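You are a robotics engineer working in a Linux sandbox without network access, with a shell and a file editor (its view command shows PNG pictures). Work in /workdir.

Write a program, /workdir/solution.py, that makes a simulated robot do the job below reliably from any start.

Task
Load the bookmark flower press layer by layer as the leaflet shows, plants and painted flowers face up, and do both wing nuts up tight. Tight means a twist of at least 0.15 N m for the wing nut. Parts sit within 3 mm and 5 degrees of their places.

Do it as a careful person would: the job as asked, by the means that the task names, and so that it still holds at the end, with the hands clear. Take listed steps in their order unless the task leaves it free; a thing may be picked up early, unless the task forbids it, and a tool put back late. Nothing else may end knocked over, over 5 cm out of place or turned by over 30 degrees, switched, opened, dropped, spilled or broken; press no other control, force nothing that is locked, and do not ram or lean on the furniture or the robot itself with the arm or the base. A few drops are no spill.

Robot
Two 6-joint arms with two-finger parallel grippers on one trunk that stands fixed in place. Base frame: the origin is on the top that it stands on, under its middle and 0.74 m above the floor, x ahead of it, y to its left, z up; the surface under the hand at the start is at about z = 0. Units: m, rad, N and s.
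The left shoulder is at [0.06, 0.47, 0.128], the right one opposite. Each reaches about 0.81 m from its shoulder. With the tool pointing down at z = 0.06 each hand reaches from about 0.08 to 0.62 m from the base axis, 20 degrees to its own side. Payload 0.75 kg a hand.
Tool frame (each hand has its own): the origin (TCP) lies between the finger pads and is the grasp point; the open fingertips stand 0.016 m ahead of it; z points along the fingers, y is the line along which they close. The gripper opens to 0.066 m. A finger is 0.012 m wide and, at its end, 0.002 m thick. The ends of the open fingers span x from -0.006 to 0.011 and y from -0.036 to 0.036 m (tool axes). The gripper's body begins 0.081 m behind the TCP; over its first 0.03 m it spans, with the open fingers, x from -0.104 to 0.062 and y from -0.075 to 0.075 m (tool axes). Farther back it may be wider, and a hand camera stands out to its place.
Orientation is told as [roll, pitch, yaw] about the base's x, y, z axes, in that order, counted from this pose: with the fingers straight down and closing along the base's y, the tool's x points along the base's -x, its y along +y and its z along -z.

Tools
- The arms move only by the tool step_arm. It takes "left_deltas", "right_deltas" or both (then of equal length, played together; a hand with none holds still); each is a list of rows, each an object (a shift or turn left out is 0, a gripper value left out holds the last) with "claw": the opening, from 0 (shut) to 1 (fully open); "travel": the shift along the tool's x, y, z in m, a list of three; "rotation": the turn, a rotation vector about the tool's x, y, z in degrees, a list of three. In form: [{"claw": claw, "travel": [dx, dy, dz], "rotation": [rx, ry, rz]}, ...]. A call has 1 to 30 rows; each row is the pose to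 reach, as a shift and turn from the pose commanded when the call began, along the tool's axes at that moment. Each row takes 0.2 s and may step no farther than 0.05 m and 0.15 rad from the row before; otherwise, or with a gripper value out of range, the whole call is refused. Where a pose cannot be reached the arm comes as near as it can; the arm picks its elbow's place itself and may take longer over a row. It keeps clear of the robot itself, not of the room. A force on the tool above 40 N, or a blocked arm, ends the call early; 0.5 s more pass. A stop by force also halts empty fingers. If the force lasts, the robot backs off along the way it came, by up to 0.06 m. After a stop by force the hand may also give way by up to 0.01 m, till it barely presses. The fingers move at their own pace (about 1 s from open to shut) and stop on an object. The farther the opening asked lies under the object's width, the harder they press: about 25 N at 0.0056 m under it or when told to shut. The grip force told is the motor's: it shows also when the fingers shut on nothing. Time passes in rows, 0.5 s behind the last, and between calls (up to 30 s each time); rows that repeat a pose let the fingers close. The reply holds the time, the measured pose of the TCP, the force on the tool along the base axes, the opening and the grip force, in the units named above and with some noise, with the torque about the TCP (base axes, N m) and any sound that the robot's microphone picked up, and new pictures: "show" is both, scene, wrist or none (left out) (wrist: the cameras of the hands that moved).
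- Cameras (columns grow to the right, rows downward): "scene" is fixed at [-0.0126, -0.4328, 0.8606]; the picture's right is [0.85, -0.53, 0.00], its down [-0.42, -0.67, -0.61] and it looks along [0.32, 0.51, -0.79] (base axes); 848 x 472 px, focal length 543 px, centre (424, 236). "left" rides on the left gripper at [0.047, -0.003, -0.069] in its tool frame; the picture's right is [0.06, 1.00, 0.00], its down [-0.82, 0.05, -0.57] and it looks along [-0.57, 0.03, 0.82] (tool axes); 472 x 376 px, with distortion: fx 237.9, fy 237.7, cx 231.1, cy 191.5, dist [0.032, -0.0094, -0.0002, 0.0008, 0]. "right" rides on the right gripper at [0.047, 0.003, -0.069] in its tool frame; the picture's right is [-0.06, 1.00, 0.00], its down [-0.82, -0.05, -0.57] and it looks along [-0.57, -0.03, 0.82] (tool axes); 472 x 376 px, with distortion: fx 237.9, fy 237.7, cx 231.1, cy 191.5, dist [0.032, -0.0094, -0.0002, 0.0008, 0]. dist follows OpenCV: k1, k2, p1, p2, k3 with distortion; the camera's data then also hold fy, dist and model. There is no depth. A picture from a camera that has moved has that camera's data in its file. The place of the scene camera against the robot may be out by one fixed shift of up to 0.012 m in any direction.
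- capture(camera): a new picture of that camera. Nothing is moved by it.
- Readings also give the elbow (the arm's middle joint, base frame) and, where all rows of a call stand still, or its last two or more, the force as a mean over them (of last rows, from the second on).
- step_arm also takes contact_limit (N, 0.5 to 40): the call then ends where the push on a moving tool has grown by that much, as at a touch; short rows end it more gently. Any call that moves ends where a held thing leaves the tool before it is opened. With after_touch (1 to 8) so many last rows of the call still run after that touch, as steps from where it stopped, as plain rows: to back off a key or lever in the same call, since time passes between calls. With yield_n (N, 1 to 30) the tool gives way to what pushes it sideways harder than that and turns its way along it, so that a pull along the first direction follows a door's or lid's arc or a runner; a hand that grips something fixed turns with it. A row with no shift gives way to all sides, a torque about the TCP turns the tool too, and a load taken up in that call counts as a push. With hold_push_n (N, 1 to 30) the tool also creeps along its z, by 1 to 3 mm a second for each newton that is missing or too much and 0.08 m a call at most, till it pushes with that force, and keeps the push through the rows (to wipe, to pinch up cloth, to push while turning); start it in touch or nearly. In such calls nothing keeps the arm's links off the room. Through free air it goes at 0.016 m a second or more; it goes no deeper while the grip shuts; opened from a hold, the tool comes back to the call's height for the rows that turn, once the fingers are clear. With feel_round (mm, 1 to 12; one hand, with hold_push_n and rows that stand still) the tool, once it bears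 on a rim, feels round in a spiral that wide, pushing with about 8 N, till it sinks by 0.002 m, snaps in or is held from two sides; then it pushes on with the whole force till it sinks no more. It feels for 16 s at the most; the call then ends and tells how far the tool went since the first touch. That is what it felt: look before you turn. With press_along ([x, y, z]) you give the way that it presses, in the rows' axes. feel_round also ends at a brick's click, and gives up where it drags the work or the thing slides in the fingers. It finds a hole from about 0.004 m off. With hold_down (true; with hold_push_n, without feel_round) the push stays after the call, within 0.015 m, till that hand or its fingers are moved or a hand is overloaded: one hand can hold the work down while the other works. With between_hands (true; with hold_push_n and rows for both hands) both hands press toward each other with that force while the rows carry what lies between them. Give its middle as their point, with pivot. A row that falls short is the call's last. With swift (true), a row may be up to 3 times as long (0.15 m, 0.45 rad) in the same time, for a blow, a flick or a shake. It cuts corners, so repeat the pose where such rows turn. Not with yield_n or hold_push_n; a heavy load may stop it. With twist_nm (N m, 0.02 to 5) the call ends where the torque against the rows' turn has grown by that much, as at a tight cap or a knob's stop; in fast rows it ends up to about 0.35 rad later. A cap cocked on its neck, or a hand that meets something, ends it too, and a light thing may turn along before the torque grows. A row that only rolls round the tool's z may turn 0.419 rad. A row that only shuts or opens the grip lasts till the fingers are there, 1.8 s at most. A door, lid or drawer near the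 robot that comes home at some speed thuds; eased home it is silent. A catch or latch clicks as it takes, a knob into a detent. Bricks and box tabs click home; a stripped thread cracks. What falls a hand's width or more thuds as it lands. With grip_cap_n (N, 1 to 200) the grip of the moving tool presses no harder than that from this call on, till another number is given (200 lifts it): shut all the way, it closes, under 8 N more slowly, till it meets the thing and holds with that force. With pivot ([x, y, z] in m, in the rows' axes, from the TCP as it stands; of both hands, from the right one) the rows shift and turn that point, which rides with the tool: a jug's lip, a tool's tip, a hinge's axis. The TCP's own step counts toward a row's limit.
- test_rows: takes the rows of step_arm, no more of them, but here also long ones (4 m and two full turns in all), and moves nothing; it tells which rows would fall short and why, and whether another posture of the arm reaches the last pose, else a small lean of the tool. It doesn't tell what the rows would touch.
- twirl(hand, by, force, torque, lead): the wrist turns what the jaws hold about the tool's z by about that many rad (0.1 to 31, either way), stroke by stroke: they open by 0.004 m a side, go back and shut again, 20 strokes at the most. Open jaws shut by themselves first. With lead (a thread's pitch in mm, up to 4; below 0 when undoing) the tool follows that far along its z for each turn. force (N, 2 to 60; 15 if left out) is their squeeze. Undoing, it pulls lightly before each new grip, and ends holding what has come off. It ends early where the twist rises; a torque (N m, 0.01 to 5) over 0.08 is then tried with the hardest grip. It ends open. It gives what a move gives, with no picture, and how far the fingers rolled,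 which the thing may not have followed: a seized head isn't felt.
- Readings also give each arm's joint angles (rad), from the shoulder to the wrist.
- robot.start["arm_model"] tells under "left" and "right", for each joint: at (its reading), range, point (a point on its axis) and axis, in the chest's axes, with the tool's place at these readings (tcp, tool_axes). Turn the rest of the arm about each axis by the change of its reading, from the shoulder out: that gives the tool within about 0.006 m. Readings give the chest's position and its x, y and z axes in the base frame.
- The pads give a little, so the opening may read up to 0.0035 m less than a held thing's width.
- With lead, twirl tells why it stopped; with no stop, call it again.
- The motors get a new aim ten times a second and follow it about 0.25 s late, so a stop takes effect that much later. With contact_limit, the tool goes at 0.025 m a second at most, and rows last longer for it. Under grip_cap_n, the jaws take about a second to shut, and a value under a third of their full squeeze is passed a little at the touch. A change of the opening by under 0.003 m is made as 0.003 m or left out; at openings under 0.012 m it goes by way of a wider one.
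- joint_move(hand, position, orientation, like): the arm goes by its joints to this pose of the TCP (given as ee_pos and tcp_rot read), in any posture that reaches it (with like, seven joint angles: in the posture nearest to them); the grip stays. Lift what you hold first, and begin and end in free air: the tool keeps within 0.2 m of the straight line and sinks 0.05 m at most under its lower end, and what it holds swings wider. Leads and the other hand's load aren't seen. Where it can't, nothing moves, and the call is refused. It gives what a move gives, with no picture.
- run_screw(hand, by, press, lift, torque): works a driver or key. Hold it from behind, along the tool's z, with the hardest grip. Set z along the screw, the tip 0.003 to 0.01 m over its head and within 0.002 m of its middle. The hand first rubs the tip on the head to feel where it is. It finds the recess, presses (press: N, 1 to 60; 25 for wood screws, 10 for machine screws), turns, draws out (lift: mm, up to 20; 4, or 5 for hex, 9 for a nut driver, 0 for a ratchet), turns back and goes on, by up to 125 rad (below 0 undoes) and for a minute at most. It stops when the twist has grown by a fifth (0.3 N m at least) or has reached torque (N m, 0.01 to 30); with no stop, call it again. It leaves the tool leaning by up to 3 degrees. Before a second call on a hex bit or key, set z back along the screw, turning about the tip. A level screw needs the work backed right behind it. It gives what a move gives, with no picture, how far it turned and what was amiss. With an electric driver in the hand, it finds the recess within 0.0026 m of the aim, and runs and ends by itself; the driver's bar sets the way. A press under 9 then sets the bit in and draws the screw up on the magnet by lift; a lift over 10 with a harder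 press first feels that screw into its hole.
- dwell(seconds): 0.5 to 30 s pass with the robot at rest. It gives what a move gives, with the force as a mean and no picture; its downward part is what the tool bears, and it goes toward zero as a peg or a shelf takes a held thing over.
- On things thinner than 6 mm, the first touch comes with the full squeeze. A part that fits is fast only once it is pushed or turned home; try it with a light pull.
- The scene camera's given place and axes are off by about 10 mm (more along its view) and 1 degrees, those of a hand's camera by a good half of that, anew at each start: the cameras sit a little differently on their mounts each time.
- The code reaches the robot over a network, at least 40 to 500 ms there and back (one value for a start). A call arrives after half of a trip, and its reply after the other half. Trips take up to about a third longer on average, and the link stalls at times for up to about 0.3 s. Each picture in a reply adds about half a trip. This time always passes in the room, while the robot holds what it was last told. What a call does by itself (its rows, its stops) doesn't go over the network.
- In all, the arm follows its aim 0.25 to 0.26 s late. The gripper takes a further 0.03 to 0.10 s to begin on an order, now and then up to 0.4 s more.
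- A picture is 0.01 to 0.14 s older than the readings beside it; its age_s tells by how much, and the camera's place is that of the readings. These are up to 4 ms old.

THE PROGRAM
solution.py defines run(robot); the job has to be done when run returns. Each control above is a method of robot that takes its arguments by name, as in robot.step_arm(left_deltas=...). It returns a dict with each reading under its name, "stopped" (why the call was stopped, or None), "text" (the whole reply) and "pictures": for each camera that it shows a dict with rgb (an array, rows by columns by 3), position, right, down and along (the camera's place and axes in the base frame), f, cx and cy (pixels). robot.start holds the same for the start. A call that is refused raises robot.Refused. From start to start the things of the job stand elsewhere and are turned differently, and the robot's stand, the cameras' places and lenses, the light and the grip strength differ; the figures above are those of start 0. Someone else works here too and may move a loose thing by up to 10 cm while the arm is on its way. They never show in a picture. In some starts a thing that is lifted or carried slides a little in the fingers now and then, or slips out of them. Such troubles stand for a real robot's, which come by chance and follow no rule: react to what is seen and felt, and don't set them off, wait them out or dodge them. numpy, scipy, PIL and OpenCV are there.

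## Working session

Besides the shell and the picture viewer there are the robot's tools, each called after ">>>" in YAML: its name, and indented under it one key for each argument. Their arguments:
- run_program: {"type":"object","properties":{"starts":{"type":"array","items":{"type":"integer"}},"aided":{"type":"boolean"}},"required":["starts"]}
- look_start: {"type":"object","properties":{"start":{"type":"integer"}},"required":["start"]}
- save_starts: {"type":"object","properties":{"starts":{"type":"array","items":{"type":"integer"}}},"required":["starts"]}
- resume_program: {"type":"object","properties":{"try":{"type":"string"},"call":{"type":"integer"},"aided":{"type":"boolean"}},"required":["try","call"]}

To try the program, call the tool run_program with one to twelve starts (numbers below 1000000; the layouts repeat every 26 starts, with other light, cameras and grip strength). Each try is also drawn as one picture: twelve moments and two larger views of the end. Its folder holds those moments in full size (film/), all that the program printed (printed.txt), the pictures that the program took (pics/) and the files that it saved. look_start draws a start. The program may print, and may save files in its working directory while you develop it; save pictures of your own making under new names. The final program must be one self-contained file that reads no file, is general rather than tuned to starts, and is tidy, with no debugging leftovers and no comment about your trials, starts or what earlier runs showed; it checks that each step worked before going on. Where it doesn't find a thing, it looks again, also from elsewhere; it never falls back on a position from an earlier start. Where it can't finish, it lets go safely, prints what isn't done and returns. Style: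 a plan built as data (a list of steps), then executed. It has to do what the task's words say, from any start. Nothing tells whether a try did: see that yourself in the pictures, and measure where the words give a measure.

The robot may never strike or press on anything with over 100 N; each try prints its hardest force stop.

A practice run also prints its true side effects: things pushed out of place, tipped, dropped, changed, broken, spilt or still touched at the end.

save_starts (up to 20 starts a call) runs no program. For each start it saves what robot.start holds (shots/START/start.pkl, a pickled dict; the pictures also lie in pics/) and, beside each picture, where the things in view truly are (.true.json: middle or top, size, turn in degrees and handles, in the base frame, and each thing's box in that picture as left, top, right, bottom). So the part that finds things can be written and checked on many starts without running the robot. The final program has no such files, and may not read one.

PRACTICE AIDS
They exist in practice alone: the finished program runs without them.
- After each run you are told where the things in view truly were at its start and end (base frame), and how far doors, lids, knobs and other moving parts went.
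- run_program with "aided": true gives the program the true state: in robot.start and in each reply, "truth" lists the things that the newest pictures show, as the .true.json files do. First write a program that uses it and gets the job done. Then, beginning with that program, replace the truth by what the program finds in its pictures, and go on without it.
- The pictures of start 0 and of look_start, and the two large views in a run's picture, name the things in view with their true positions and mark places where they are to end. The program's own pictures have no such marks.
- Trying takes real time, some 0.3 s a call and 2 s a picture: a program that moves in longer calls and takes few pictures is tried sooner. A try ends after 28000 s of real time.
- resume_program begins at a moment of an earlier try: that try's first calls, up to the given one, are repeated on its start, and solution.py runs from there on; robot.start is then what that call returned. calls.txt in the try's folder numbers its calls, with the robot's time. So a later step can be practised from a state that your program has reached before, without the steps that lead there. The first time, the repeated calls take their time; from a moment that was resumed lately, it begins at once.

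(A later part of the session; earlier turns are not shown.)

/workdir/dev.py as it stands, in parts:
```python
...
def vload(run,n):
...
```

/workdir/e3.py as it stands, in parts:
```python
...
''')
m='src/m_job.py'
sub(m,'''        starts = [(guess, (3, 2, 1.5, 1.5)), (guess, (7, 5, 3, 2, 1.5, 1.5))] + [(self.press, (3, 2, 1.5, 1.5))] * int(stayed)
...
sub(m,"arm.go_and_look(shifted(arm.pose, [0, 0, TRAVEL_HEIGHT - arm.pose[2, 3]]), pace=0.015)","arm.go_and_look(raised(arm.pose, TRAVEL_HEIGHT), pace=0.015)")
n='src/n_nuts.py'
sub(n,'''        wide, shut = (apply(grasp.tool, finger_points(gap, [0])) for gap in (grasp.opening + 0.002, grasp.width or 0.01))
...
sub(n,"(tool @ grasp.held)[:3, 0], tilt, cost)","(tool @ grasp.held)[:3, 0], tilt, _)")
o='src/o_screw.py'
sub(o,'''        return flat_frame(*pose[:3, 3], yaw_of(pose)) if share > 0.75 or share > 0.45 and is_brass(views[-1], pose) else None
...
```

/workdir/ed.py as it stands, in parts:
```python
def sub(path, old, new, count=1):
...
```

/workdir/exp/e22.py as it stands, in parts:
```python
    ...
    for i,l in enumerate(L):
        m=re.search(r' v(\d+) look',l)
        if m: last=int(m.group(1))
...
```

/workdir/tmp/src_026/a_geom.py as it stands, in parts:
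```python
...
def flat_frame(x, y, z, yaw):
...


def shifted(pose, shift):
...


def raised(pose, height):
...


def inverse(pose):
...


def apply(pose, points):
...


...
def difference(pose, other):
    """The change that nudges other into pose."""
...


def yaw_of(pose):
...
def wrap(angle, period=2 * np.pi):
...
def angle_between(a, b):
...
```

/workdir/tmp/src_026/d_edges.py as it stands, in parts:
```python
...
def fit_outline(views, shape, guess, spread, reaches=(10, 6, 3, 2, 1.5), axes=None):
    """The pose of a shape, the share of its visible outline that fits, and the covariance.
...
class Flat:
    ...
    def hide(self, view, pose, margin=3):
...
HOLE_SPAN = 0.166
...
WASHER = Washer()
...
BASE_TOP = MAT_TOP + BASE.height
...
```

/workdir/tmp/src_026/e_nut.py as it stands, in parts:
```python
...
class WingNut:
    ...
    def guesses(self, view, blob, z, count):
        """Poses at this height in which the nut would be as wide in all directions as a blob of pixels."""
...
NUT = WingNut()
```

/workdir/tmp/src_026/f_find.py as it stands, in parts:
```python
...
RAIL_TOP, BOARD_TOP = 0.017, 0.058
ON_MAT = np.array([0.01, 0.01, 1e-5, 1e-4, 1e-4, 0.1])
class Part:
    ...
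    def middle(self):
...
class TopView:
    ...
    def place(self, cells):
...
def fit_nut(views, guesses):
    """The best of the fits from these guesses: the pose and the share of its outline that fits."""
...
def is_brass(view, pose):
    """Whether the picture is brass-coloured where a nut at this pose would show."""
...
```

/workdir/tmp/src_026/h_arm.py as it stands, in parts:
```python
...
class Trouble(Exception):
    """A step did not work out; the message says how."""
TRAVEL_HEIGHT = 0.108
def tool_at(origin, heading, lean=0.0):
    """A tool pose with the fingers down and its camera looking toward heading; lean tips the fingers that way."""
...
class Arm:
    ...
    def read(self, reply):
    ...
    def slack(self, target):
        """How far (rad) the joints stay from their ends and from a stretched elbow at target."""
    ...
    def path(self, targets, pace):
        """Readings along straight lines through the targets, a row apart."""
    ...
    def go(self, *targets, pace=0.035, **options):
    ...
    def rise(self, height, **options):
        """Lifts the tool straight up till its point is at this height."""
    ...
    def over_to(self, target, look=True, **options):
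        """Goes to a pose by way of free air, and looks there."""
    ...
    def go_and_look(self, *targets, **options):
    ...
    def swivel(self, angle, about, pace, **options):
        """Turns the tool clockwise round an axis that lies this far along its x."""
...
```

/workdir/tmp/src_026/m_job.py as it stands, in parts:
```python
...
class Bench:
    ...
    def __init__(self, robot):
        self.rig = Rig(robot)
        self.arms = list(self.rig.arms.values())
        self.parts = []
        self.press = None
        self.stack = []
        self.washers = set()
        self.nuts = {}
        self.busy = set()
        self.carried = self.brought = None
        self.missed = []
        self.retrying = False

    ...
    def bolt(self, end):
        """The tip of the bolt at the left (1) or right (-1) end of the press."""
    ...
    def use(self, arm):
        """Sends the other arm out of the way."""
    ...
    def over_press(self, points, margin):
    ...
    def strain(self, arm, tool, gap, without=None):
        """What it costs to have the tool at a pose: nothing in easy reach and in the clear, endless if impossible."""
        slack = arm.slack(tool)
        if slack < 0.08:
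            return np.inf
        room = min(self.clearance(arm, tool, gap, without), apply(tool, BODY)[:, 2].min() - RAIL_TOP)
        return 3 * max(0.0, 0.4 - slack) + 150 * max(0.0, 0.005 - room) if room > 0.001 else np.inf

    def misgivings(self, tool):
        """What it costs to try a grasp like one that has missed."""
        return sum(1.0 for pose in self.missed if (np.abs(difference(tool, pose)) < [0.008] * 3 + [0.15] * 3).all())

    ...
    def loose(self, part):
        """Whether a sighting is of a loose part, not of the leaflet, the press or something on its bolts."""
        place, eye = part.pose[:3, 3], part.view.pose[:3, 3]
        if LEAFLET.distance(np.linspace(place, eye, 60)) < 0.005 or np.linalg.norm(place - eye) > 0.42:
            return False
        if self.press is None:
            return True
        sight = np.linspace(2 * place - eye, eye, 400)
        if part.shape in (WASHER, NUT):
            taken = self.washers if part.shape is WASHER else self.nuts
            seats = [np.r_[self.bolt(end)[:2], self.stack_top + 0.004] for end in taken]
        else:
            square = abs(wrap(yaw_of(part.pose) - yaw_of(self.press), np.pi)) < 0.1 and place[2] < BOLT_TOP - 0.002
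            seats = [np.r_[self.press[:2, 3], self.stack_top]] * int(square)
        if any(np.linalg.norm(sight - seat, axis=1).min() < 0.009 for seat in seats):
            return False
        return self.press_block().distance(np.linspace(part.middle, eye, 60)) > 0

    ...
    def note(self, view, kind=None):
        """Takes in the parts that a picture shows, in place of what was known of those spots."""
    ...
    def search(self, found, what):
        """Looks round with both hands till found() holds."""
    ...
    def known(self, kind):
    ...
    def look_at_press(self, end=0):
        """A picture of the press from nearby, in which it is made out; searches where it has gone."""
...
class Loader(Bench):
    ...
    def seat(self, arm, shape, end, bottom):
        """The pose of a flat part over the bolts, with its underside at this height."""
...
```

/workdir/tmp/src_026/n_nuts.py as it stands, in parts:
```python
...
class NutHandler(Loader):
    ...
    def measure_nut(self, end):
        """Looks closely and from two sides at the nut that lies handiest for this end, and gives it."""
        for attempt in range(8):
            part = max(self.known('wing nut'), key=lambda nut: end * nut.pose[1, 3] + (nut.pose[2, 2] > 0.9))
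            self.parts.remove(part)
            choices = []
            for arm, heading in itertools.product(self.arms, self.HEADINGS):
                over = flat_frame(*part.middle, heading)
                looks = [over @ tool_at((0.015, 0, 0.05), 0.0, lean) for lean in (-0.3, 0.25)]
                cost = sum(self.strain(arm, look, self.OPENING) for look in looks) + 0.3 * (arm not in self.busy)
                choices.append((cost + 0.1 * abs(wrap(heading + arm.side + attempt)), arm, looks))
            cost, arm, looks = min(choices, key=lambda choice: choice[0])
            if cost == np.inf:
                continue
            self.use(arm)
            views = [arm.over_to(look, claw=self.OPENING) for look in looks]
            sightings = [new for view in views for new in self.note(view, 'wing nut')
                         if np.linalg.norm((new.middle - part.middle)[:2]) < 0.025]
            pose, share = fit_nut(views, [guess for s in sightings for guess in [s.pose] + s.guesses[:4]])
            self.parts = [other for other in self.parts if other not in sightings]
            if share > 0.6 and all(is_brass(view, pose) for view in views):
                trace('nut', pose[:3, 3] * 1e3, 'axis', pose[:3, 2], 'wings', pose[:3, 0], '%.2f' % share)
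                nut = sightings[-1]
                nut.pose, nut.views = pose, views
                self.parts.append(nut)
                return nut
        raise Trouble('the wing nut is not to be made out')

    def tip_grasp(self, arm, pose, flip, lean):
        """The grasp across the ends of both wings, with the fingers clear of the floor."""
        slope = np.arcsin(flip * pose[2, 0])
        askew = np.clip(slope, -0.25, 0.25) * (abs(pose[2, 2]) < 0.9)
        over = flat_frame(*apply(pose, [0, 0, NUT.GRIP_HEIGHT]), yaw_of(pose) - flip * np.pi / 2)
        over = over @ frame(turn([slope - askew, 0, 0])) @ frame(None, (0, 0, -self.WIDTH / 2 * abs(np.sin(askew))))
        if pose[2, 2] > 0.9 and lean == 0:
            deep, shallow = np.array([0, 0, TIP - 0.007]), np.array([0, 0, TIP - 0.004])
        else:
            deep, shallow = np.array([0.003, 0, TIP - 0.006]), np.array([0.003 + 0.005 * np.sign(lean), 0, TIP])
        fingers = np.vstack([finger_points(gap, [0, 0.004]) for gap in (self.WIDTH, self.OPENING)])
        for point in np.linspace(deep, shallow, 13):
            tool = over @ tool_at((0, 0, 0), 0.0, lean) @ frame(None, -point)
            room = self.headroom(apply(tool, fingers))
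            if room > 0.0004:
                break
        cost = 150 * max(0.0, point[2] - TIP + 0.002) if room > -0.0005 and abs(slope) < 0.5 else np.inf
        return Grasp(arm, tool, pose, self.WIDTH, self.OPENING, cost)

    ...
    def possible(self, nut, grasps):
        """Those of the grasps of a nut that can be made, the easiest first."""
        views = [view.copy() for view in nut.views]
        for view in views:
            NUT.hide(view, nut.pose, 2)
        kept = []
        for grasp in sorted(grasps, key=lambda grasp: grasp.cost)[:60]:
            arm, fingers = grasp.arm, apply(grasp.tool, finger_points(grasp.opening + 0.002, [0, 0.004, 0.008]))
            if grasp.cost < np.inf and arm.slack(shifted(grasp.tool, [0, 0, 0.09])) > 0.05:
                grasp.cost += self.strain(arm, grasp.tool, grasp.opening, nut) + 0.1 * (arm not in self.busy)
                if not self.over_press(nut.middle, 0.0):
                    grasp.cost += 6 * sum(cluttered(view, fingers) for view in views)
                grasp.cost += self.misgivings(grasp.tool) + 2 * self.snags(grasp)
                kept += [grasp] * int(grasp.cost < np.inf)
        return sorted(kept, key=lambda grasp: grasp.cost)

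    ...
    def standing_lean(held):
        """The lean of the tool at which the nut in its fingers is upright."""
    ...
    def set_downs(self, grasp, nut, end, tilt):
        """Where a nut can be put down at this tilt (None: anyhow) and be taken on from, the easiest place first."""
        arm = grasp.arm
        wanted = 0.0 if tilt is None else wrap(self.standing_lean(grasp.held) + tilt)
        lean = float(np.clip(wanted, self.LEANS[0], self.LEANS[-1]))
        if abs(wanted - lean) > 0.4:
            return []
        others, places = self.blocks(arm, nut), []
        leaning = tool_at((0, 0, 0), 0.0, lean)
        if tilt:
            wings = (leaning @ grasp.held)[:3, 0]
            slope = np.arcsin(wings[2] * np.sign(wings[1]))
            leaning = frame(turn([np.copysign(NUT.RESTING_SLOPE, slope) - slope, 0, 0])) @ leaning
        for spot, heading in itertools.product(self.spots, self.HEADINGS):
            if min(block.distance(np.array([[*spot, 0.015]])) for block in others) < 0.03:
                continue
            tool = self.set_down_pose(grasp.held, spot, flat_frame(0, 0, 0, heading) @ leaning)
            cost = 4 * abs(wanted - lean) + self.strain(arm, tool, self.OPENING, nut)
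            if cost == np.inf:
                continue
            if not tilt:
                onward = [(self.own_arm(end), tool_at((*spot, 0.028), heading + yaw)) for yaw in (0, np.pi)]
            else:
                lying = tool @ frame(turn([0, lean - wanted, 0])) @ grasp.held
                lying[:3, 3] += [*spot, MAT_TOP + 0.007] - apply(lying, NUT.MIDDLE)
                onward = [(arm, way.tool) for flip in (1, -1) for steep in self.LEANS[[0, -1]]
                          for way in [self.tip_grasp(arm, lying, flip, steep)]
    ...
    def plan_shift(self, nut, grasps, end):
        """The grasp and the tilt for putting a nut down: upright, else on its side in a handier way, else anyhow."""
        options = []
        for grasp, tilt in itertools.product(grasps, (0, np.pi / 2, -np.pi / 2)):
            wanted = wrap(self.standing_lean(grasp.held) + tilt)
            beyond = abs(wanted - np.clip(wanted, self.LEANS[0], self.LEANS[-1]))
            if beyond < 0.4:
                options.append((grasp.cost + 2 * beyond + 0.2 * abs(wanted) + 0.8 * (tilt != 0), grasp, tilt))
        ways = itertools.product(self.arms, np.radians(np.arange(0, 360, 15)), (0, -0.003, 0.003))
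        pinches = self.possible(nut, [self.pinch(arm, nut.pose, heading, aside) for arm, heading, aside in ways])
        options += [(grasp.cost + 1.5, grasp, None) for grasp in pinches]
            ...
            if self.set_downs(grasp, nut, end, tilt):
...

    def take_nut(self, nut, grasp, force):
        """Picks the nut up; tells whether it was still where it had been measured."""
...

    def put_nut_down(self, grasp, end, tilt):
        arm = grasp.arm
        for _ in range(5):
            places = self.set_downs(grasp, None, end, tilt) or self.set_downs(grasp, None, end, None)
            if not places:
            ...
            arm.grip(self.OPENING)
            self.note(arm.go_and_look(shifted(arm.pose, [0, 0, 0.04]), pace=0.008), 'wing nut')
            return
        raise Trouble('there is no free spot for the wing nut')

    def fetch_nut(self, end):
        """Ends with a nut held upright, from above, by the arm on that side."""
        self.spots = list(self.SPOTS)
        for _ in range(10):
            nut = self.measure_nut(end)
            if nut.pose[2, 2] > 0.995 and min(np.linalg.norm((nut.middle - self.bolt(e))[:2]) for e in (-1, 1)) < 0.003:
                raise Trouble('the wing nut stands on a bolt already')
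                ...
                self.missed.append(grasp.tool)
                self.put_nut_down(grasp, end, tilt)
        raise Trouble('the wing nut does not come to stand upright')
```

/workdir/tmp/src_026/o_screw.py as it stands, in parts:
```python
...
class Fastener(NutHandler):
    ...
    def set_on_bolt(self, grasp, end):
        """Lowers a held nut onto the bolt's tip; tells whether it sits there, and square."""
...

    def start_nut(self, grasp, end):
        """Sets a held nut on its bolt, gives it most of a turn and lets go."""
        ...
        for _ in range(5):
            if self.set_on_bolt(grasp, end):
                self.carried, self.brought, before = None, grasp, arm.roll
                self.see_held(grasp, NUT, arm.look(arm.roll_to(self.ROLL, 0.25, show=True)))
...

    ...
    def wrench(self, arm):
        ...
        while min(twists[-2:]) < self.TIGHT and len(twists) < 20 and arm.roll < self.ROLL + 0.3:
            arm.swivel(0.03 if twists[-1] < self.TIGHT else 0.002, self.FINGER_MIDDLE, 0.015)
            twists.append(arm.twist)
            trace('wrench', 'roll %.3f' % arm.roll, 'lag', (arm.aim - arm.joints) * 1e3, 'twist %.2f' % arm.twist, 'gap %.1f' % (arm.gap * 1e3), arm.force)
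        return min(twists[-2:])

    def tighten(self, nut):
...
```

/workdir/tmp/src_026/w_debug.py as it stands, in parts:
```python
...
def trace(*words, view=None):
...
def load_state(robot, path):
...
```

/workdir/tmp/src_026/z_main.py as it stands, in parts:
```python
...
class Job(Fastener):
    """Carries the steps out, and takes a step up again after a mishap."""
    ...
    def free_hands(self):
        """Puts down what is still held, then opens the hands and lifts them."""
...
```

View /workdir/tmp/a.png

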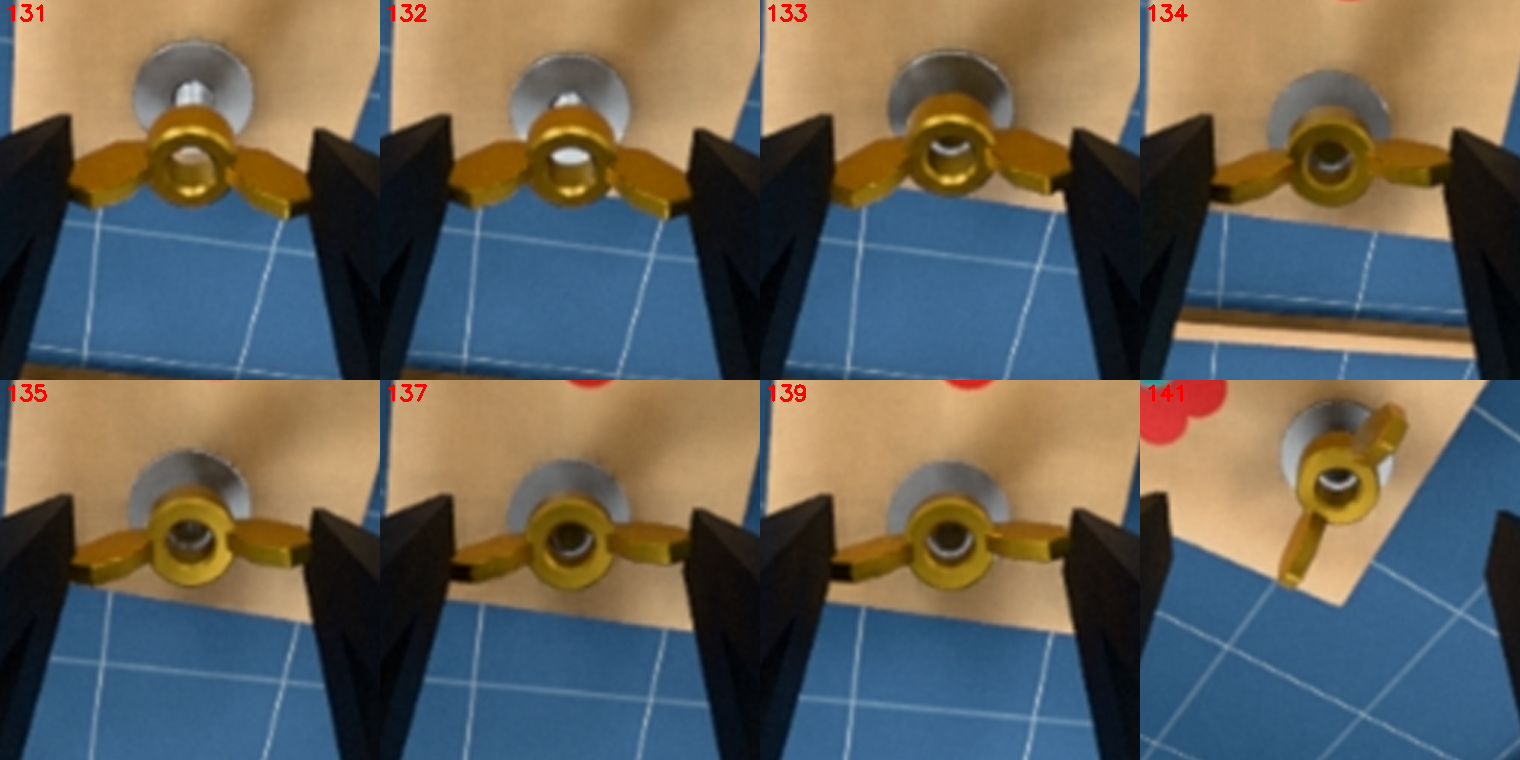

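```bash
cd /workdir && for s in 115 120; do grep -n -B7 -A3 "TROUBLE.*row [12] " runs/027_start$s/trace.txt | cut -c1-170 | head -30; done; grep -h "wrench\|pushed" runs/027_start113/trace.txt | cut -c1-170
```

```text
413-c343 t637 stroke 0.59 of 3.18 turned 40.3 False twist -0.09 gap 31.9 [4.6 5.2 4.7]
414-c345 t0 v134 look right n 1771 surprise [ 0.139  0.019  0.085  0.165 -0.467  0.886] odd 1 tool [-15.5 -81.5  82. ]
415-c346 t641 v135 look right n 1701 surprise [-0.047  0.081 -0.044 -0.848 -0.041  0.707] odd 0 tool [-14.7 -80.3  83.5]
416-c346 t641 on bolt [-16.2 -82.5  59.9] off [0.096 0.085 0.05 ] 5 ['0.87']
417-c349 t644 settle 3 worst 0.50
418-c352 t651 NOTE step_arm stopped in row 18 (right hand): the torque grew by the amount asked; the commanded pose is now the measured one ['stopped in row 18 (right han
419-c353 t652 NOTE step_arm stopped in row 2 (right hand): the held thing left the tool; the commanded pose is now the measured one ['stopped in row 2 (right hand): the h
420:c353 t652 TROUBLE the right arm stopped: stopped in row 2 (right hand): the held thing left the tool; the commanded pose is now the measured one 
421-c361 t667 v136 look right n 2434 surprise [-0.2 -0.1 -0.1  1.3 -0.1 -1.4] odd 2 tool [-16.9 -42.9 139. ]
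422-c361 t667 press [-15.4   0.2] 1.00 [-15.3   0.7] 89.37 0.96 ['0.96', '0.96', '0.96']
423-c361 t667 noted [('wing nut', [-111.0, -83.0, 16.0])]
--
439-c382 t700 v143 look right n 1667 surprise [ 0.011 -0.181  0.118  0.441 -0.308 -0.432] odd 0 tool [-16.1 -82.   81.3]
440-c382 t700 on bolt [-17.  -82.6  59.7] off [ 0.126 -0.127 -0.086] 11 ['0.83']
441-c383 t702 v144 look right n 1422 surprise [ 0.1  0.1  0.1 -1.   0.9  0.2] odd 1 tool [-16.1 -82.1  81.7]
442-c383 t702 on bolt [-17.  -82.7  59.8] off [-0.019 -0.055  0.077] 0 ['0.88']
443-c385 t704 settle 2 worst 0.98
444-c388 t711 NOTE step_arm stopped in row 19 (right hand): the torque grew by the amount asked; the commanded pose is now the measured one ['stopped in row 19 (right han
445-c389 t712 NOTE step_arm stopped in row 1 (right hand): the held thing left the tool; the commanded pose is now the measured one ['stopped in row 1 (right hand): the h
446:c389 t712 TROUBLE the right arm stopped: stopped in row 1 (right hand): the held thing left the tool; the commanded pose is now the measured one 
447-c397 t726 v145 look right n 2464 surprise [-0.233  0.001  0.175  0.025  0.076  0.673] odd 0 tool [-16.9 -45.2 138.9]
448-c397 t726 press [-15.2   0.1] 0.91 [-15.    0.5] 89.25 1.00 ['0.98', '0.98', '1.00']
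449-c397 t726 noted [('wing nut', [-111.0, -83.0, 15.0])]
392-c345 t676 stroke 0.31 of 3.17 turned 40.1 False twist -0.14 gap 32.0 [-5.1 -5.6  0.1]
393-c347 t0 v127 look right n 2068 surprise [ 0.1  0.1  0.4 -0.5  0.5  1. ] odd 4 tool [-19.1 -86.7  81.9]
394-c348 t680 v128 look right n 1321 surprise [ 0.1 -0.1 -0.2 -0.5  1.7 -1.5] odd 1 tool [-19.1 -86.5  83. ]
395-c348 t680 on bolt [-18.6 -85.6  59.9] off [-0.229 -0.01  -0.242] 5 ['0.86']
396-c352 t685 settle 4 worst 1.00
397-c355 t692 NOTE step_arm stopped in row 18 (right hand): the torque grew by the amount asked; the commanded pose is now the measured one ['stopped in row 18 (right han
398-c356 t694 NOTE step_arm stopped in row 1 (right hand): the held thing left the tool; the commanded pose is now the measured one ['stopped in row 1 (right hand): the h
399:c356 t694 TROUBLE the right arm stopped: stopped in row 1 (right hand): the held thing left the tool; the commanded pose is now the measured one 
400-c364 t709 v129 look right n 2327 surprise [ 0.1 -0.1  0.1 -0.8 -1.   0.7] odd 1 tool [-17.5 -44.3 138.4]
401-c364 t709 press [-18.1  -2.1] 1.00 [-18.   -2.2] 89.12 0.98 ['0.98', '0.98']
402-c364 t709 noted []
c278 t471 pushed home [ 1.1  0.3  2.1 -0.5 -0.7  0.1] [ 0.  -0.3  4.7]
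c283 t484 pushed home [ 0.9  0.3  0.9 -0.6  0.4 -1.5] [-0.1  0.8  4.6]
c428 t796 wrench roll -0.829 lag [-0.4 -0.3  0.5  1.6 -0.3 23.2] twist 0.24 gap 18.9 [3.6 3.2 3.2]
c429 t798 wrench roll -0.827 lag [-0.5 -0.2  0.3  1.7 -0.3 51.1] twist 0.50 gap 18.9 [1.6 0.7 2.1]
c430 t799 wrench roll -0.824 lag [-0.8  0.2 -0.4  2.4  0.7 50.5] twist 0.47 gap 18.9 [0.6 0.5 1.5]
c430 t799 pushed 0.89 0.4660095443870598
c519 t981 wrench roll 0.286 lag [  0.3   0.5  -1.   -0.3   3.4 -10.6] twist 0.09 gap 18.2 [ 3.2 -5.2  2.7]
c520 t983 wrench roll 0.309 lag [  0.3  -0.4   1.   -0.5   1.1 -17.6] twist 0.15 gap 18.4 [ 1.1 -2.8  0.8]
c521 t984 wrench roll 0.334 lag [  0.9  -0.    0.3  -2.4   1.8 -22.5] twist 0.16 gap 18.6 [-0.5  1.  -0.4]
c522 t985 wrench roll 0.355 lag [  1.1  -1.    2.1  -2.5  -0.2 -31.4] twist 0.28 gap 18.6 [-2.8  2.1 -2.2]
c523 t986 wrench roll 0.372 lag [  2.   -0.2   0.5  -4.6   1.7 -44. ] twist 0.32 gap 18.6 [ 6.2 -9.7  3.3]
c524 t988 wrench roll 0.410 lag [  1.9  -0.7   1.5  -4.5   1.2 -36.1] twist 0.37 gap 18.6 [  8.2 -10.4   5.7]
c525 t989 wrench roll 0.415 lag [  2.1   0.7  -0.9  -4.5   4.3 -32.9] twist 0.31 gap 18.6 [  7.3 -10.5   5.2]
c526 t990 wrench roll 0.433 lag [  1.5  -1.    2.3  -3.2  -1.2 -44.8] twist 0.37 gap 18.6 [-6.8  8.5 -4.2]
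c527 t991 wrench roll 0.441 lag [  1.3  -0.5   1.2  -2.4  -0.2 -39.2] twist 0.36 gap 18.6 [  8.  -11.2   5.8]
c528 t992 wrench roll 0.469 lag [  2.    1.3  -1.6  -3.5   3.6 -41.3] twist 0.36 gap 18.6 [ 5.1 -8.2  4.9]
c529 t994 wrench roll 0.499 lag [  2.5  -0.2   0.9  -4.6   0.7 -40.5] twist 0.31 gap 18.7 [-2.7  4.  -1.9]
c530 t995 wrench roll 0.530 lag [  2.9   1.   -1.2  -5.4   3.4 -39.9] twist 0.41 gap 18.7 [ 5.2 -8.3  4.6]
c531 t996 wrench roll 0.535 lag [  3.    0.4  -0.2  -5.5   2.9 -36.8] twist 0.37 gap 18.7 [ 5.5 -7.3  4.4]
c531 t996 pushed 1.45 0.3687721448308187
```

```bash
cd /workdir && cat exp/t_drop2.py; ls exp; grep -h STATE runs/027_start117/trace.txt runs/027_start104/trace.txt runs/027_start110/trace.txt runs/027_start126/trace.txt | tr '\n' ';'
```

```text
# ---------------------------------------------------------------- the job

RIGHT, LEFT = -1, 1

PLAN = [
    ('lay', 'card', 0),
    ('lay', 'pansy sheet', 0),
    ('lay', 'blotter', 0),
    ('lay', 'card', 0),
    ('lay', 'fern sheet', 0),
    ('lay', 'blotter', 0),
    ('lay', 'top board', 0),
    ('lay', 'washer', RIGHT),
    ('lay', 'washer', LEFT),
    ('fasten', 'wing nut', RIGHT),
    ('fasten', 'wing nut', LEFT),
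]


class Job(Fastener):
    """Carries the steps out, and takes a step up again after a mishap."""

    TRIES = 10

    def free_hands(self):
        """Puts down what is still held, then opens the hands and lifts them."""
        grasp, self.carried = self.carried, None
        if grasp is not None and grasp.holds:
            self.put_back(grasp)
        self.let_go()

    def carry_out(self, action, kind, end):
        self.missed = []
        for attempt in range(self.TRIES):
            try:
                self.retrying = attempt > 0
                if self.retrying:
                    self.free_hands()
                for arm in self.arms:
                    if arm.lost or attempt % 4 == 3:
                        self.use(arm)
                        self.take_bearings(arm)
                return getattr(self, action)(kind, end)
            except Trouble as trouble:
                trace('TROUBLE', trouble)
                show_truth('')
                print(f'{kind}: {trouble}')
        raise Trouble(f'the {kind} did not go into its place')


class Test(Job):
    dropped = None
    TRIES = 4

    def thread(self, grasp, shape, end):
        key = (len(self.stack), len(self.washers))
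        if key != self.dropped:
            self.dropped = key
            arm, rng = grasp.arm, self.rng
            goal = shifted(self.seat(arm, shape, end, BOLT_TOP + 0.022) @ inverse(grasp.held), [-0.06, 0, 0])
            share = rng.uniform(0.15, 1.0)
            here = frame(arm.pose[:3, :3], np.r_[arm.pose[:2, 3], TRAVEL_HEIGHT])
            goal[2, 3] = TRAVEL_HEIGHT
            trace('DROP at', share)
            arm.go(here, nudged(here, share * difference(goal, here)))
            arm.grip(grasp.opening)
            arm.look()
            raise Trouble('test drop')
        return super().thread(grasp, shape, end)


def run(robot):
    job = Test(robot)
    job.rng = np.random.default_rng(int(robot.start['pictures']['left']['rgb'].sum()))
    PLAN[:] = PLAN[:6]
    left = list(PLAN)
    try:
        job.find_mat()
        for arm in job.arms:
            job.take_bearings(arm)
        while left:
            trace('=== STEP', left[0])
            job.carry_out(*left[0])
            show_truth('press', left[0][1])
            left.pop(0)
            save_state(job, len(PLAN) - len(left))
    except Trouble as trouble:
        print(f'Stopped, since {trouble}. Not done:', ', '.join(f'{action} {kind}' for action, kind, _ in left))
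    try:
        job.free_hands()
        for arm in job.arms:
            job.rest(arm)
    except Trouble as trouble:
        print(f'The hands may not be clear: {trouble}')
e10.py
e11.py
e12.py
e13.py
e14.py
e15.py
e16.py
e17.py
e18.py
e19.py
e2.py
e20.py
e21.py
e22.py
e23.py
e3.py
e4.py
e5.py
e6.py
e7.py
e8.py
e9.py
t_drop.py
t_drop2.py
c39 t62 STATE 1 saved at call 39;c68 t108 STATE 2 saved at call 68;c91 t143 STATE 3 saved at call 91;c112 t178 STATE 4 saved at call 112;c135 t217 STATE 5 saved at call 135;c158 t252 STATE 6 saved at call 158;c181 t290 STATE 7 saved at call 181;c200 t320 STATE 8 saved at call 200;c230 t363 STATE 9 saved at call 230;c485 t0 STATE 10 saved at call 485;c635 t0 STATE 11 saved at call 635;c32 t66 STATE 1 saved at call 32;c59 t118 STATE 2 saved at call 59;c81 t160 STATE 3 saved at call 81;c103 t201 STATE 4 saved at call 103;c129 t252 STATE 5 saved at call 129;c150 t292 STATE 6 saved at call 150;c177 t349 STATE 7 saved at call 177;c194 t385 STATE 8 saved at call 194;c213 t422 STATE 9 saved at call 213;c322 t0 STATE 10 saved at call 322;c512 t0 STATE 11 saved at call 512;c34 t60 STATE 1 saved at call 34;c54 t99 STATE 2 saved at call 54;c75 t135 STATE 3 saved at call 75;c97 t172 STATE 4 saved at call 97;c128 t223 STATE 5 saved at call 128;c151 t260 STATE 6 saved at call 151;c180 t308 STATE 7 saved at call 180;c198 t339 STATE 8 saved at call 198;c217 t371 STATE 9 saved at call 217;c340 t0 STATE 10 saved at call 340;c39 t62 STATE 1 saved at call 39;c66 t106 STATE 2 saved at call 66;c86 t143 STATE 3 saved at call 86;c110 t184 STATE 4 saved at call 110;c128 t217 STATE 5 saved at call 128;c160 t265 STATE 6 saved at call 160;c194 t314 STATE 7 saved at call 194;c213 t345 STATE 8 saved at call 213;c232 t376 STATE 9 saved at call 232;c423 t0 STATE 10 saved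 at call 423;
```

```bash
cd /workdir && cat > tmp/e_a.py <<'E'
import sys; sys.path.insert(0,'/workdir')
from ed import sub
sub('src/m_job.py','''        if slack < 0.08:
            return np.inf
''','''        if slack < 0.08 or arm.slack(raised(tool, max(tool[2, 3], TRAVEL_HEIGHT + 0.01))) < 0.03:
            return np.inf
''')
sub('src/m_job.py','''        self.parts = []
        self.press = None
''','''        self.parts = []
        self.mirages = []
        self.press = None
''')
sub('src/m_job.py','''        """What it costs to try a grasp like one that has missed."""''','''        """What it costs to try a grasp or a look like one that has missed."""''')
sub('src/m_job.py','''        """Whether a sighting is of a loose part, not of the leaflet, the press or something on its bolts."""
''','''        """Whether a sighting is of a loose part, not of the leaflet, the press, its painting or what is on a bolt."""
''')
sub('src/m_job.py','''        if self.press is None:
            return True
        sight''','''        if self.press is None:
            return True
        if any(np.linalg.norm((part.middle - mirage)[:2]) < 0.015 for mirage in self.mirages):
            return False
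        sight''')
sub('src/m_job.py','''        self.parts = []
        view = self.look_at_press(end)''','''        self.parts, self.mirages = [], []
        view = self.look_at_press(end)''')
s=open('src/n_nuts.py').read()
a=s.index('    SPOTS = '); b=s.index('    def tip_grasp')
s=s[:a]+'''    LOOK_LEANS = {-0.3: 0.0, 0.25: 0.0, 0.0: 0.1, 0.5: 0.1}
    SPOTS = [(x, side * y) for side in (-1, 1) for x, y in
             ((-0.11, 0.08), (-0.11, 0.125), (-0.135, 0.1), (-0.08, 0.135), (-0.12, 0.03), (0.06, 0.11), (0.07, 0.05))]
    OVERHANG = 0.4

    def close_looks(self, middle):
        """The easiest arm and two poses for it, from which its camera sees a place closely and from two sides."""
        choices = [(np.inf, None, [])]
        for arm in self.arms:
            looks = []
            for heading, (lean, cost) in itertools.product(self.HEADINGS, self.LOOK_LEANS.items()):
                tool = flat_frame(*middle, heading) @ tool_at((0.015, 0, 0.05), 0.0, lean)
                cost += self.strain(arm, tool, self.OPENING) + self.misgivings(tool)
                looks.append((cost + 0.05 * abs(wrap(heading + arm.side)) + 0.15 * (arm not in self.busy), tool))
            for (cost, first), (more, second) in itertools.combinations(looks, 2):
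                if angle_between(*((tool @ arm.mount)[:3, 3] - middle for tool in (first, second))) > 0.3:
                    turning = np.linalg.norm(difference(first, second)[3:])
                    choices.append((cost + more + 0.4 * turning, arm, [first, second]))
        return min(choices, key=lambda choice: choice[0])[1:]

    def measure_nut(self, near):
        """Looks closely and from two sides at the nut that lies handiest for a place, and gives it."""
        for _ in range(12):
            part = min(self.known('wing nut'),
                       key=lambda nut: np.linalg.norm(nut.middle[:2] - near) - 0.2 * (nut.pose[2, 2] > 0.9))
            self.parts.remove(part)
            arm, looks = self.close_looks(part.middle)
            if arm is None:
                continue
            self.use(arm)
            self.missed += looks
            views = [arm.over_to(look, claw=self.OPENING) for look in looks]
            sightings = [new for view in views for new in self.note(view, 'wing nut')
                         if np.linalg.norm((new.middle - part.middle)[:2]) < 0.025]
            pose, share = fit_nut(views, [guess for s in sightings for guess in [s.pose] + s.guesses[:4]])
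            self.parts = [other for other in self.parts if other not in sightings]
            if share > 0.6 and all(is_brass(view, pose) for view in views):
                trace('nut', pose[:3, 3] * 1e3, 'axis', pose[:3, 2], 'wings', pose[:3, 0], '%.2f' % share)
                del self.missed[-2:]
                nut = sightings[-1]
                nut.pose, nut.views = pose, views
                self.parts.append(nut)
                return nut
            if self.over_press(part.middle, 0.0):
                self.mirages.append(part.middle)
        raise Trouble('the wing nut is not to be made out')

'''+s[b:]
open('src/n_nuts.py','w').write(s)
sub('src/n_nuts.py','''            if grasp.cost < np.inf and arm.slack(shifted(grasp.tool, [0, 0, 0.09])) > 0.05:
''','''            if grasp.cost < np.inf:
''')
sub('src/n_nuts.py','''        if abs(wanted - lean) > 0.4:''','''        if abs(wanted - lean) > self.OVERHANG:''')
sub('src/n_nuts.py','''            if beyond < 0.4:''','''            if beyond < self.OVERHANG:''')
sub('src/n_nuts.py','''            cost = 4 * abs(wanted - lean) + self.strain(arm, tool, self.OPENING, nut)
''','''            cost = 4 * abs(wanted - lean) + 0.6 * (spot[0] > 0) + self.strain(arm, tool, self.OPENING, nut)
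''')
sub('src/n_nuts.py','''    def put_nut_down(self, grasp, end, tilt):
        arm = grasp.arm
''','''    def put_nut_down(self, grasp, end, tilt):
        """Puts a held nut down on a free spot of the mat, and gives that spot."""
        arm = grasp.arm
''')
sub('src/n_nuts.py','''pace=0.008), 'wing nut')
            return
''','''pace=0.008), 'wing nut')
            return spot
''')
sub('src/n_nuts.py','''        self.spots = list(self.SPOTS)
        for _ in range(10):
            nut = self.measure_nut(end)
''','''        self.spots, near = list(self.SPOTS), self.bolt(end)[:2]
        for _ in range(10):
            nut = self.measure_nut(near)
''')
sub('src/n_nuts.py','''                self.put_nut_down(grasp, end, tilt)
''','''                near = self.put_nut_down(grasp, end, tilt)
''')
sub('src/o_screw.py','''    def start_nut(self, grasp, end):''','''    def lift_off(self, grasp, end):
        """Lifts a held nut off the bolt's tip; where its thread has caught and the press comes along, lowers it again.

        Tells whether it came free.
        """
        arm, low = grasp.arm, grasp.arm.pose
        view = arm.go_and_look(shifted(low, [0, 0, 0.025]), pace=0.004)
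        NUT.hide(view, view.tool @ grasp.held)
        washer = self.seat(arm, WASHER, end, self.stack_top)
        stayed, lifted = (fit_outline([view], WASHER, pose, ON_MAT * [0.1, 0.1, 1, 1, 1, 0.1], (5, 3, 2, 1.5))[1]
                          for pose in (washer, shifted(washer, (view.tool - low)[:3, 3])))
        trace('lift off', '%.2f %.2f' % (stayed, lifted))
        if lifted > max(stayed, 0.5):
            arm.go(low, pace=0.004)
            return False
        return True

    def start_nut(self, grasp, end):''')
sub('src/o_screw.py','''            if self.set_on_bolt(grasp, end):
''','''            if self.set_on_bolt(grasp, end) or not self.lift_off(grasp, end):
''')
sub('src/o_screw.py','''                return nut
            arm.rise(arm.pose[2, 3] + 0.012, pace=0.004)
        raise Trouble('the wing nut does not go onto its bolt')''','''                return nut
        raise Trouble('the wing nut does not go onto its bolt')''')
sub('src/o_screw.py','''            arm.swivel(0.03 if twists[-1] < self.TIGHT else 0.002, self.FINGER_MIDDLE, 0.015)
''','''            try:
                arm.swivel(0.03 if twists[-1] < self.TIGHT else 0.002, self.FINGER_MIDDLE, 0.015)
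            except Trouble:
                return 0.0
''')
E
python tmp/e_a.py; grep -n "def angle_between" -A4 src/a_geom.py; grep -n "^ON_MAT\|^NUT_SPREAD" src/*.py; grep -n "def fit_outline" -A42 src/d_edges.py
```

```text
83:def angle_between(a, b):
84-    return float(np.arccos(np.clip(unit(a) @ unit(b), -1.0, 1.0)))
85-
86-
87-def robust_fit(residuals, state, update, steps, scales, prior=None):
src/f_find.py:8:ON_MAT = np.array([0.01, 0.01, 1e-5, 1e-4, 1e-4, 0.1])
src/f_find.py:251:NUT_SPREAD = np.array([0.006, 0.006, 0.006, 0.3, 0.3, 0.3])
95:def fit_outline(views, shape, guess, spread, reaches=(10, 6, 3, 2, 1.5), axes=None):
96-    """The pose of a shape, the share of its visible outline that fits, and the covariance.
97-
98-    spread says how far the guess may be out, along and about the given axes (the mat's, if left out).
99-    """
100-    basis = np.kron(np.eye(2), np.eye(3) if axes is None else axes[:3, :3])
101-    pose, cover, error, shown = guess, np.diag(np.square(spread)), np.zeros(0), 0
102-    for reach in reaches:
103-        found = [shape.find(view, pose, reach) for view in views]
104-        weights = np.concatenate([part[3] for part in found])
105-        shown = len(weights)
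106-        if np.count_nonzero(weights) < 10:
107-            return pose, 0.0, cover
108-
109-        def errors(state):
110-            return weights * np.concatenate([((view.project(apply(state, points)) - spots) * normals).sum(1)
111-                                             for view, (points, spots, normals, _) in zip(views, found)])
112-        pose, cover = robust_fit(errors, pose, nudged, POSE_STEPS, [reach / 3, reach / 4],
113-                                 lambda p: difference(p, guess) @ basis / spread)
114-        error = errors(pose)[weights > 0] / np.sqrt(weights[weights > 0])
115-    return pose, float((np.abs(error) < 0.8).sum()) / max(shown, 30), cover
116-
117-
118-def circle(count):
119-    """Unit vectors round the z axis, and the directions along the circle at them."""
120-    angle = np.linspace(0, 2 * np.pi, count, endpoint=False)
121-    ring = np.stack([np.cos(angle), np.sin(angle), 0 * angle], 1)
122-    return ring, np.cross([0, 0, 1.0], ring)
123-
124-
125-NO_EDGES = (np.zeros((0, 3)), np.zeros((0, 2)), np.zeros((0, 2)), np.zeros(0))
126-
127-
128-class Flat:
129-    """A flat part with holes. Its frame: the middle of the top face, x along it, z up."""
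130-
131-    half, height, holes = np.zeros(2), 0.0, np.zeros((1, 3))
132-
133-    def corners(self):
134-        return np.array([[x * self.half[0], y * self.half[1], z] for z in (0, -self.height)
135-                         for x, y in ((-1, -1), (1, -1), (1, 1), (-1, 1))])
136-
137-    @property
```

```bash
cd /workdir && cat > tmp/t_b.py <<'E'
import sys,re; sys.path.insert(0,'/workdir')
from dev import *
for run in sorted(glob.glob('/workdir/runs/02[47]_*')):
    L=open(run+'/trace.txt').read().split('\n')
    press=None; lastv=None; end=None
    for i,l in enumerate(L):
        t=re.sub(r' +',' ',l).replace('[ ','[')
        m=re.search(r"STEP \('fasten', 'wing nut', (-?1)",t)
        if m: end=int(m.group(1))
        m=re.search(r' press \[.*?\] \S+ \[(.*?)\] (\S+)',t)
        if m: press=flat_frame(*[float(x)/1e3 for x in m.group(1).split()],BASE_TOP,np.radians(float(m.group(2))))
        m=re.search(r' v(\d+) look',t)
        if m: lastv=int(m.group(1))
        if ' dipped ' in t and 'started' not in L[i+3] and 'look' in L[i+1]:
            low,view=vload(run,lastv),vload(run,lastv+1)
            bolt=apply(press,[end*HOLE_SPAN/2,0,0])
            washer=flat_frame(*bolt[:2],BOARD_TOP+WASHER.height,0.0)
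            nut=flat_frame(*bolt[:2],0.0662,yaw_of(low.tool)+np.pi/2)
            NUT.hide(view,view.tool@inverse(low.tool)@nut)
            r=[fit_outline([view],WASHER,p,ON_MAT*[.1,.1,1,1,1,.1],(5,3,2,1.5))[1] for p in (washer,view.tool@inverse(low.tool)@washer,shifted(washer,(view.tool-low.tool)[:3,3]))]
            print(run[-12:],lastv,np.round((view.tool-low.tool)[:3,3]*1e3),np.round(r,2))
E
python tmp/t_b.py
```

```text
/024_start26 102 [-2.  0. 34.] [0.75 0.   0.  ]
/024_start32 111 [-1.  1. 32.] [0.72 0.   0.  ]
/024_start37 182 [-1. -1. 34.] [0.92 0.   0.  ]
/024_start39 100 [-1.  0. 37.] [0.73 0.   0.  ]
/024_start42 102 [-0. -1. 36.] [0.78 0.   0.  ]
/024_start42 106 [-1. -1. 36.] [0.75 0.   0.  ]
/024_start48 103 [-1. -2. 30.] [0.69 0.   0.  ]
/024_start48 107 [-1. -3. 35.] [0.68 0.   0.  ]
027_start109 140 [-0.  2. 34.] [0.79 0.   0.  ]
027_start110 91 [-1.  1. 37.] [0.69 0.23 0.  ]
027_start111 146 [-0.  0. 36.] [0.91 0.   0.  ]
027_start112 98 [-0. -1. 35.] [0.76 0.   0.  ]
027_start112 102 [-1. -1. 34.] [0.81 0.   0.  ]
027_start112 106 [-2.  1. 36.] [0.73 0.   0.  ]
027_start112 133 [-1.  1. 33.] [0.84 0.   0.  ]
027_start115 177 [-2.  1. 33.] [0.83 0.   0.  ]
027_start115 181 [ 0.  0. 35.] [0.84 0.   0.  ]
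027_start117 192 [-0.  1. 34.] [0.89 0.   0.  ]
027_start125 133 [ 0.  1. 37.] [0.11 0.67 0.7 ]
```

```bash
cd /workdir && cat > tmp/t_c.py <<'E'
import sys,time; sys.path.insert(0,'/workdir')
import dev
exec(open('/workdir/src/z_main.py').read(), dev.__dict__)
from dev import *
run=sys.argv[1]
job=dev.load_state(None,f'/workdir/runs/{run}/state_9.pkl')
job.parts=[]; job.mirages=[]; job.missed=[]
print('press',job.press[:3,3], job.arms[0].place[:3,3])
t=time.time()
ys=np.arange(0.44,-0.45,-0.055)
for x in np.arange(0.15,-0.28,-0.04):
    row=''
    for y in ys:
        z=0.06 if job.over_press(np.array([x,y,0]),0) else 0.015
        arm,looks=job.close_looks(np.array([x,y,z]))
        row+=' '+('.' if arm is None else arm.hand[0] if abs(np.linalg.norm(difference(*looks)[3:])-.55)<.01 else arm.hand[0].upper())
    print('%5.2f'%x,row,flush=True)
print(time.time()-t)
E
python tmp/t_c.py 027_start126 & python tmp/t_c.py 027_start110 > tmp/c110.txt; wait; cat tmp/c110.txt
```

```text
press [-0.0159  0.0005  0.022 ] [-0.3708 -0.0839  0.0007]
 0.15  l l l l L L L L L . . R R r r r r
 0.11  l l l l l l l l L L R R r r r r r
 0.07  l l l l l l l l L L R R r r r r r
 0.03  l l l l l l l l l L L r r r r r r
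-0.01  l l l l l l l l l L L r r r r r r
-0.05  l l l l l l l l l l L r r r r r r
-0.09  l l l l l l l l l l L L r r r r r
-0.13  l l l l l l l l l l l L r r r r r
-0.17  l l l l l l l l l l l L r r r r r
-0.21  L l L l l l l l l l l L r r r r r
-0.25  L l l l l l l l l l l L r r r r r
242.90982627868652
press [-0.0157  0.0002  0.022 ] [-0.3837  0.0148 -0.0001]
 0.15  l l l l L L L L . R R R R r r r r
 0.11  l l l l l l L L R R R r r r r r r
 0.07  l l l l l l l L L R r r r r r r r
 0.03  l l l l l l l L R r r r r r r r r
-0.01  l l l l l l l l L r r r r r r r r
-0.05  l l l l l l l l l r r r r r r r r
-0.09  l l l l l l l l l L r r r r r r r
-0.13  l l l l l l l l l L r r r r r r r
-0.17  l l l l l l l l l L r r r r r r r
-0.21  L l l l l l l l l l r r r r r r R
-0.25  l l l l l l l l l l r r r r r R r
248.56535601615906
```

```bash
cd /workdir && python - <<'E'
s=open('src/z_main.py').read()
s=s[:s.index('def run(robot)')]+'''def run(robot):
    job = load_state(robot, STATE)
    job.mirages, job.missed = [], []
    Job.OVERHANG = 0.64
    end = END
    near = job.bolt(end)[:2]
    for k in range(CYCLES):
        try:
            job.spots, job.missed = list(job.SPOTS), []
            nut = job.measure_nut(near)
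            ways = itertools.product(job.arms, (1, -1), job.LEANS)
            grasps = job.possible(nut, [job.tip_grasp(arm, nut.pose, flip, lean) for arm, flip, lean in ways])
            options = []
            tilts = (0,) if nut.pose[2, 2] < -0.3 else (np.pi / 2, -np.pi / 2) if nut.pose[2, 2] > 0.9 else (2.0, -2.0)
            for grasp, tilt in itertools.product(grasps, tilts):
                wanted = wrap(job.standing_lean(grasp.held) + tilt)
                beyond = abs(wanted - np.clip(wanted, job.LEANS[0], job.LEANS[-1]))
                if beyond < job.OVERHANG:
                    options.append((grasp.cost + 2 * beyond + 0.2 * abs(wanted), grasp, tilt))
            for cost, grasp, tilt in sorted(options, key=lambda option: option[0])[:12]:
                if job.set_downs(grasp, nut, end, tilt):
                    trace('plan', '%.2f' % cost, tilt)
                    break
            else:
                trace('no direct way', len(grasps), len(options))
                grasp, tilt = job.plan_shift(nut, grasps, end)
            if job.take_nut(nut, grasp, 10):
                near = job.put_nut_down(grasp, end, tilt)
        except Trouble as trouble:
            trace('TROUBLE', trouble)
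            job.free_hands()
            job.parts = []


STATE, END, CYCLES = '/workdir/runs/027_start117/state_9.pkl', -1, 24
'''
open('exp/t_stand.py','w').write(s)
E
./build.sh exp/t_stand.py
```

```text
(no output)
```

>>> resume_program:
  try: "027_start117"
  call: 230

```text
start 117: the program ran to its end; ended at 1429 s after 347 calls; force stops 0; side effects: none; picture: runs/028_start117/film.png
truly, at the start (base frame, m): corrugated card middle [0.275, 0.24, 0.019], turned -90.0 degrees; pansy sheet middle [0.37, -0.27, 0.019], turned -90.0 degrees; pink blotter middle [0.465, 0.24, 0.019], turned -90.0 degrees; corrugated card middle [0.465, -0.27, 0.019], turned -90.0 degrees; fern sheet middle [0.37, 0.24, 0.019], turned -90.0 degrees; pink blotter middle [0.275, -0.27, 0.019], turned -90.0 degrees; painted top board middle [0.467, -0.056, 0.014], turned 98.0 degrees; washer middle [0.26, 0.01, 0.018], turned -90.0 degrees; washer middle [0.26, -0.04, 0.018], turned -90.0 degrees; wing nut middle [0.275, 0.11, 0.015], turned 16.0 degrees; wing nut middle [0.266, -0.125, 0.015], turned 165.0 degrees; press base middle [0.36, -0.015, 0.038], turned -90.0 degrees; blue project board middle [0.375, -0.015, 0.009], turned -90.0 degrees; coloured pencil middle [0.631, 0.461, 0.09], turned -160.0 degrees; leaflet middle [0.635, -0.015, 0.133], turned -90.0 degrees; coloured pencil middle [0.663, 0.447, 0.084], turned -70.0 degrees
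truly, at the end (base frame, m): corrugated card middle [0.361, -0.015, 0.025], turned -90.0 degrees; pansy sheet middle [0.36, -0.014, 0.029], turned -90.0 degrees; corrugated card middle [0.36, -0.015, 0.037], turned -90.0 degrees; fern sheet middle [0.36, -0.016, 0.041], turned -90.0 degrees; pink blotter middle [0.359, -0.014, 0.033], turned -91.0 degrees; painted top board middle [0.359, -0.015, 0.052], turned 90.0 degrees; washer middle [0.36, 0.069, 0.059], turned -135.0 degrees; washer middle [0.359, -0.098, 0.059], turned -45.0 degrees; wing nut middle [0.273, 0.109, 0.015], turned 16.0 degrees; wing nut middle [0.269, -0.144, 0.013], turned 25.0 degrees; press base middle [0.36, -0.015, 0.038], turned -90.0 degrees; blue project board middle [0.375, -0.015, 0.009], turned -90.0 degrees; coloured pencil middle [0.631, 0.461, 0.09], turned -160.0 degrees; leaflet middle [0.635, -0.015, 0.133], turned -90.0 degrees; coloured pencil middle [0.663, 0.447, 0.084], turned -70.0 degrees; pink t-shirt middle [0.311, -0.557, 0.032], its own corners (two of the hem, then the upper outer ends) [[0.209, -0.584, 0.002], [0.298, -0.599, 0.001], [0.384, -0.629, 0.003], [0.273, -0.464, 0.001]], the middle of its top edge [0.407, -0.523, 0.009], 23% lying open
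```

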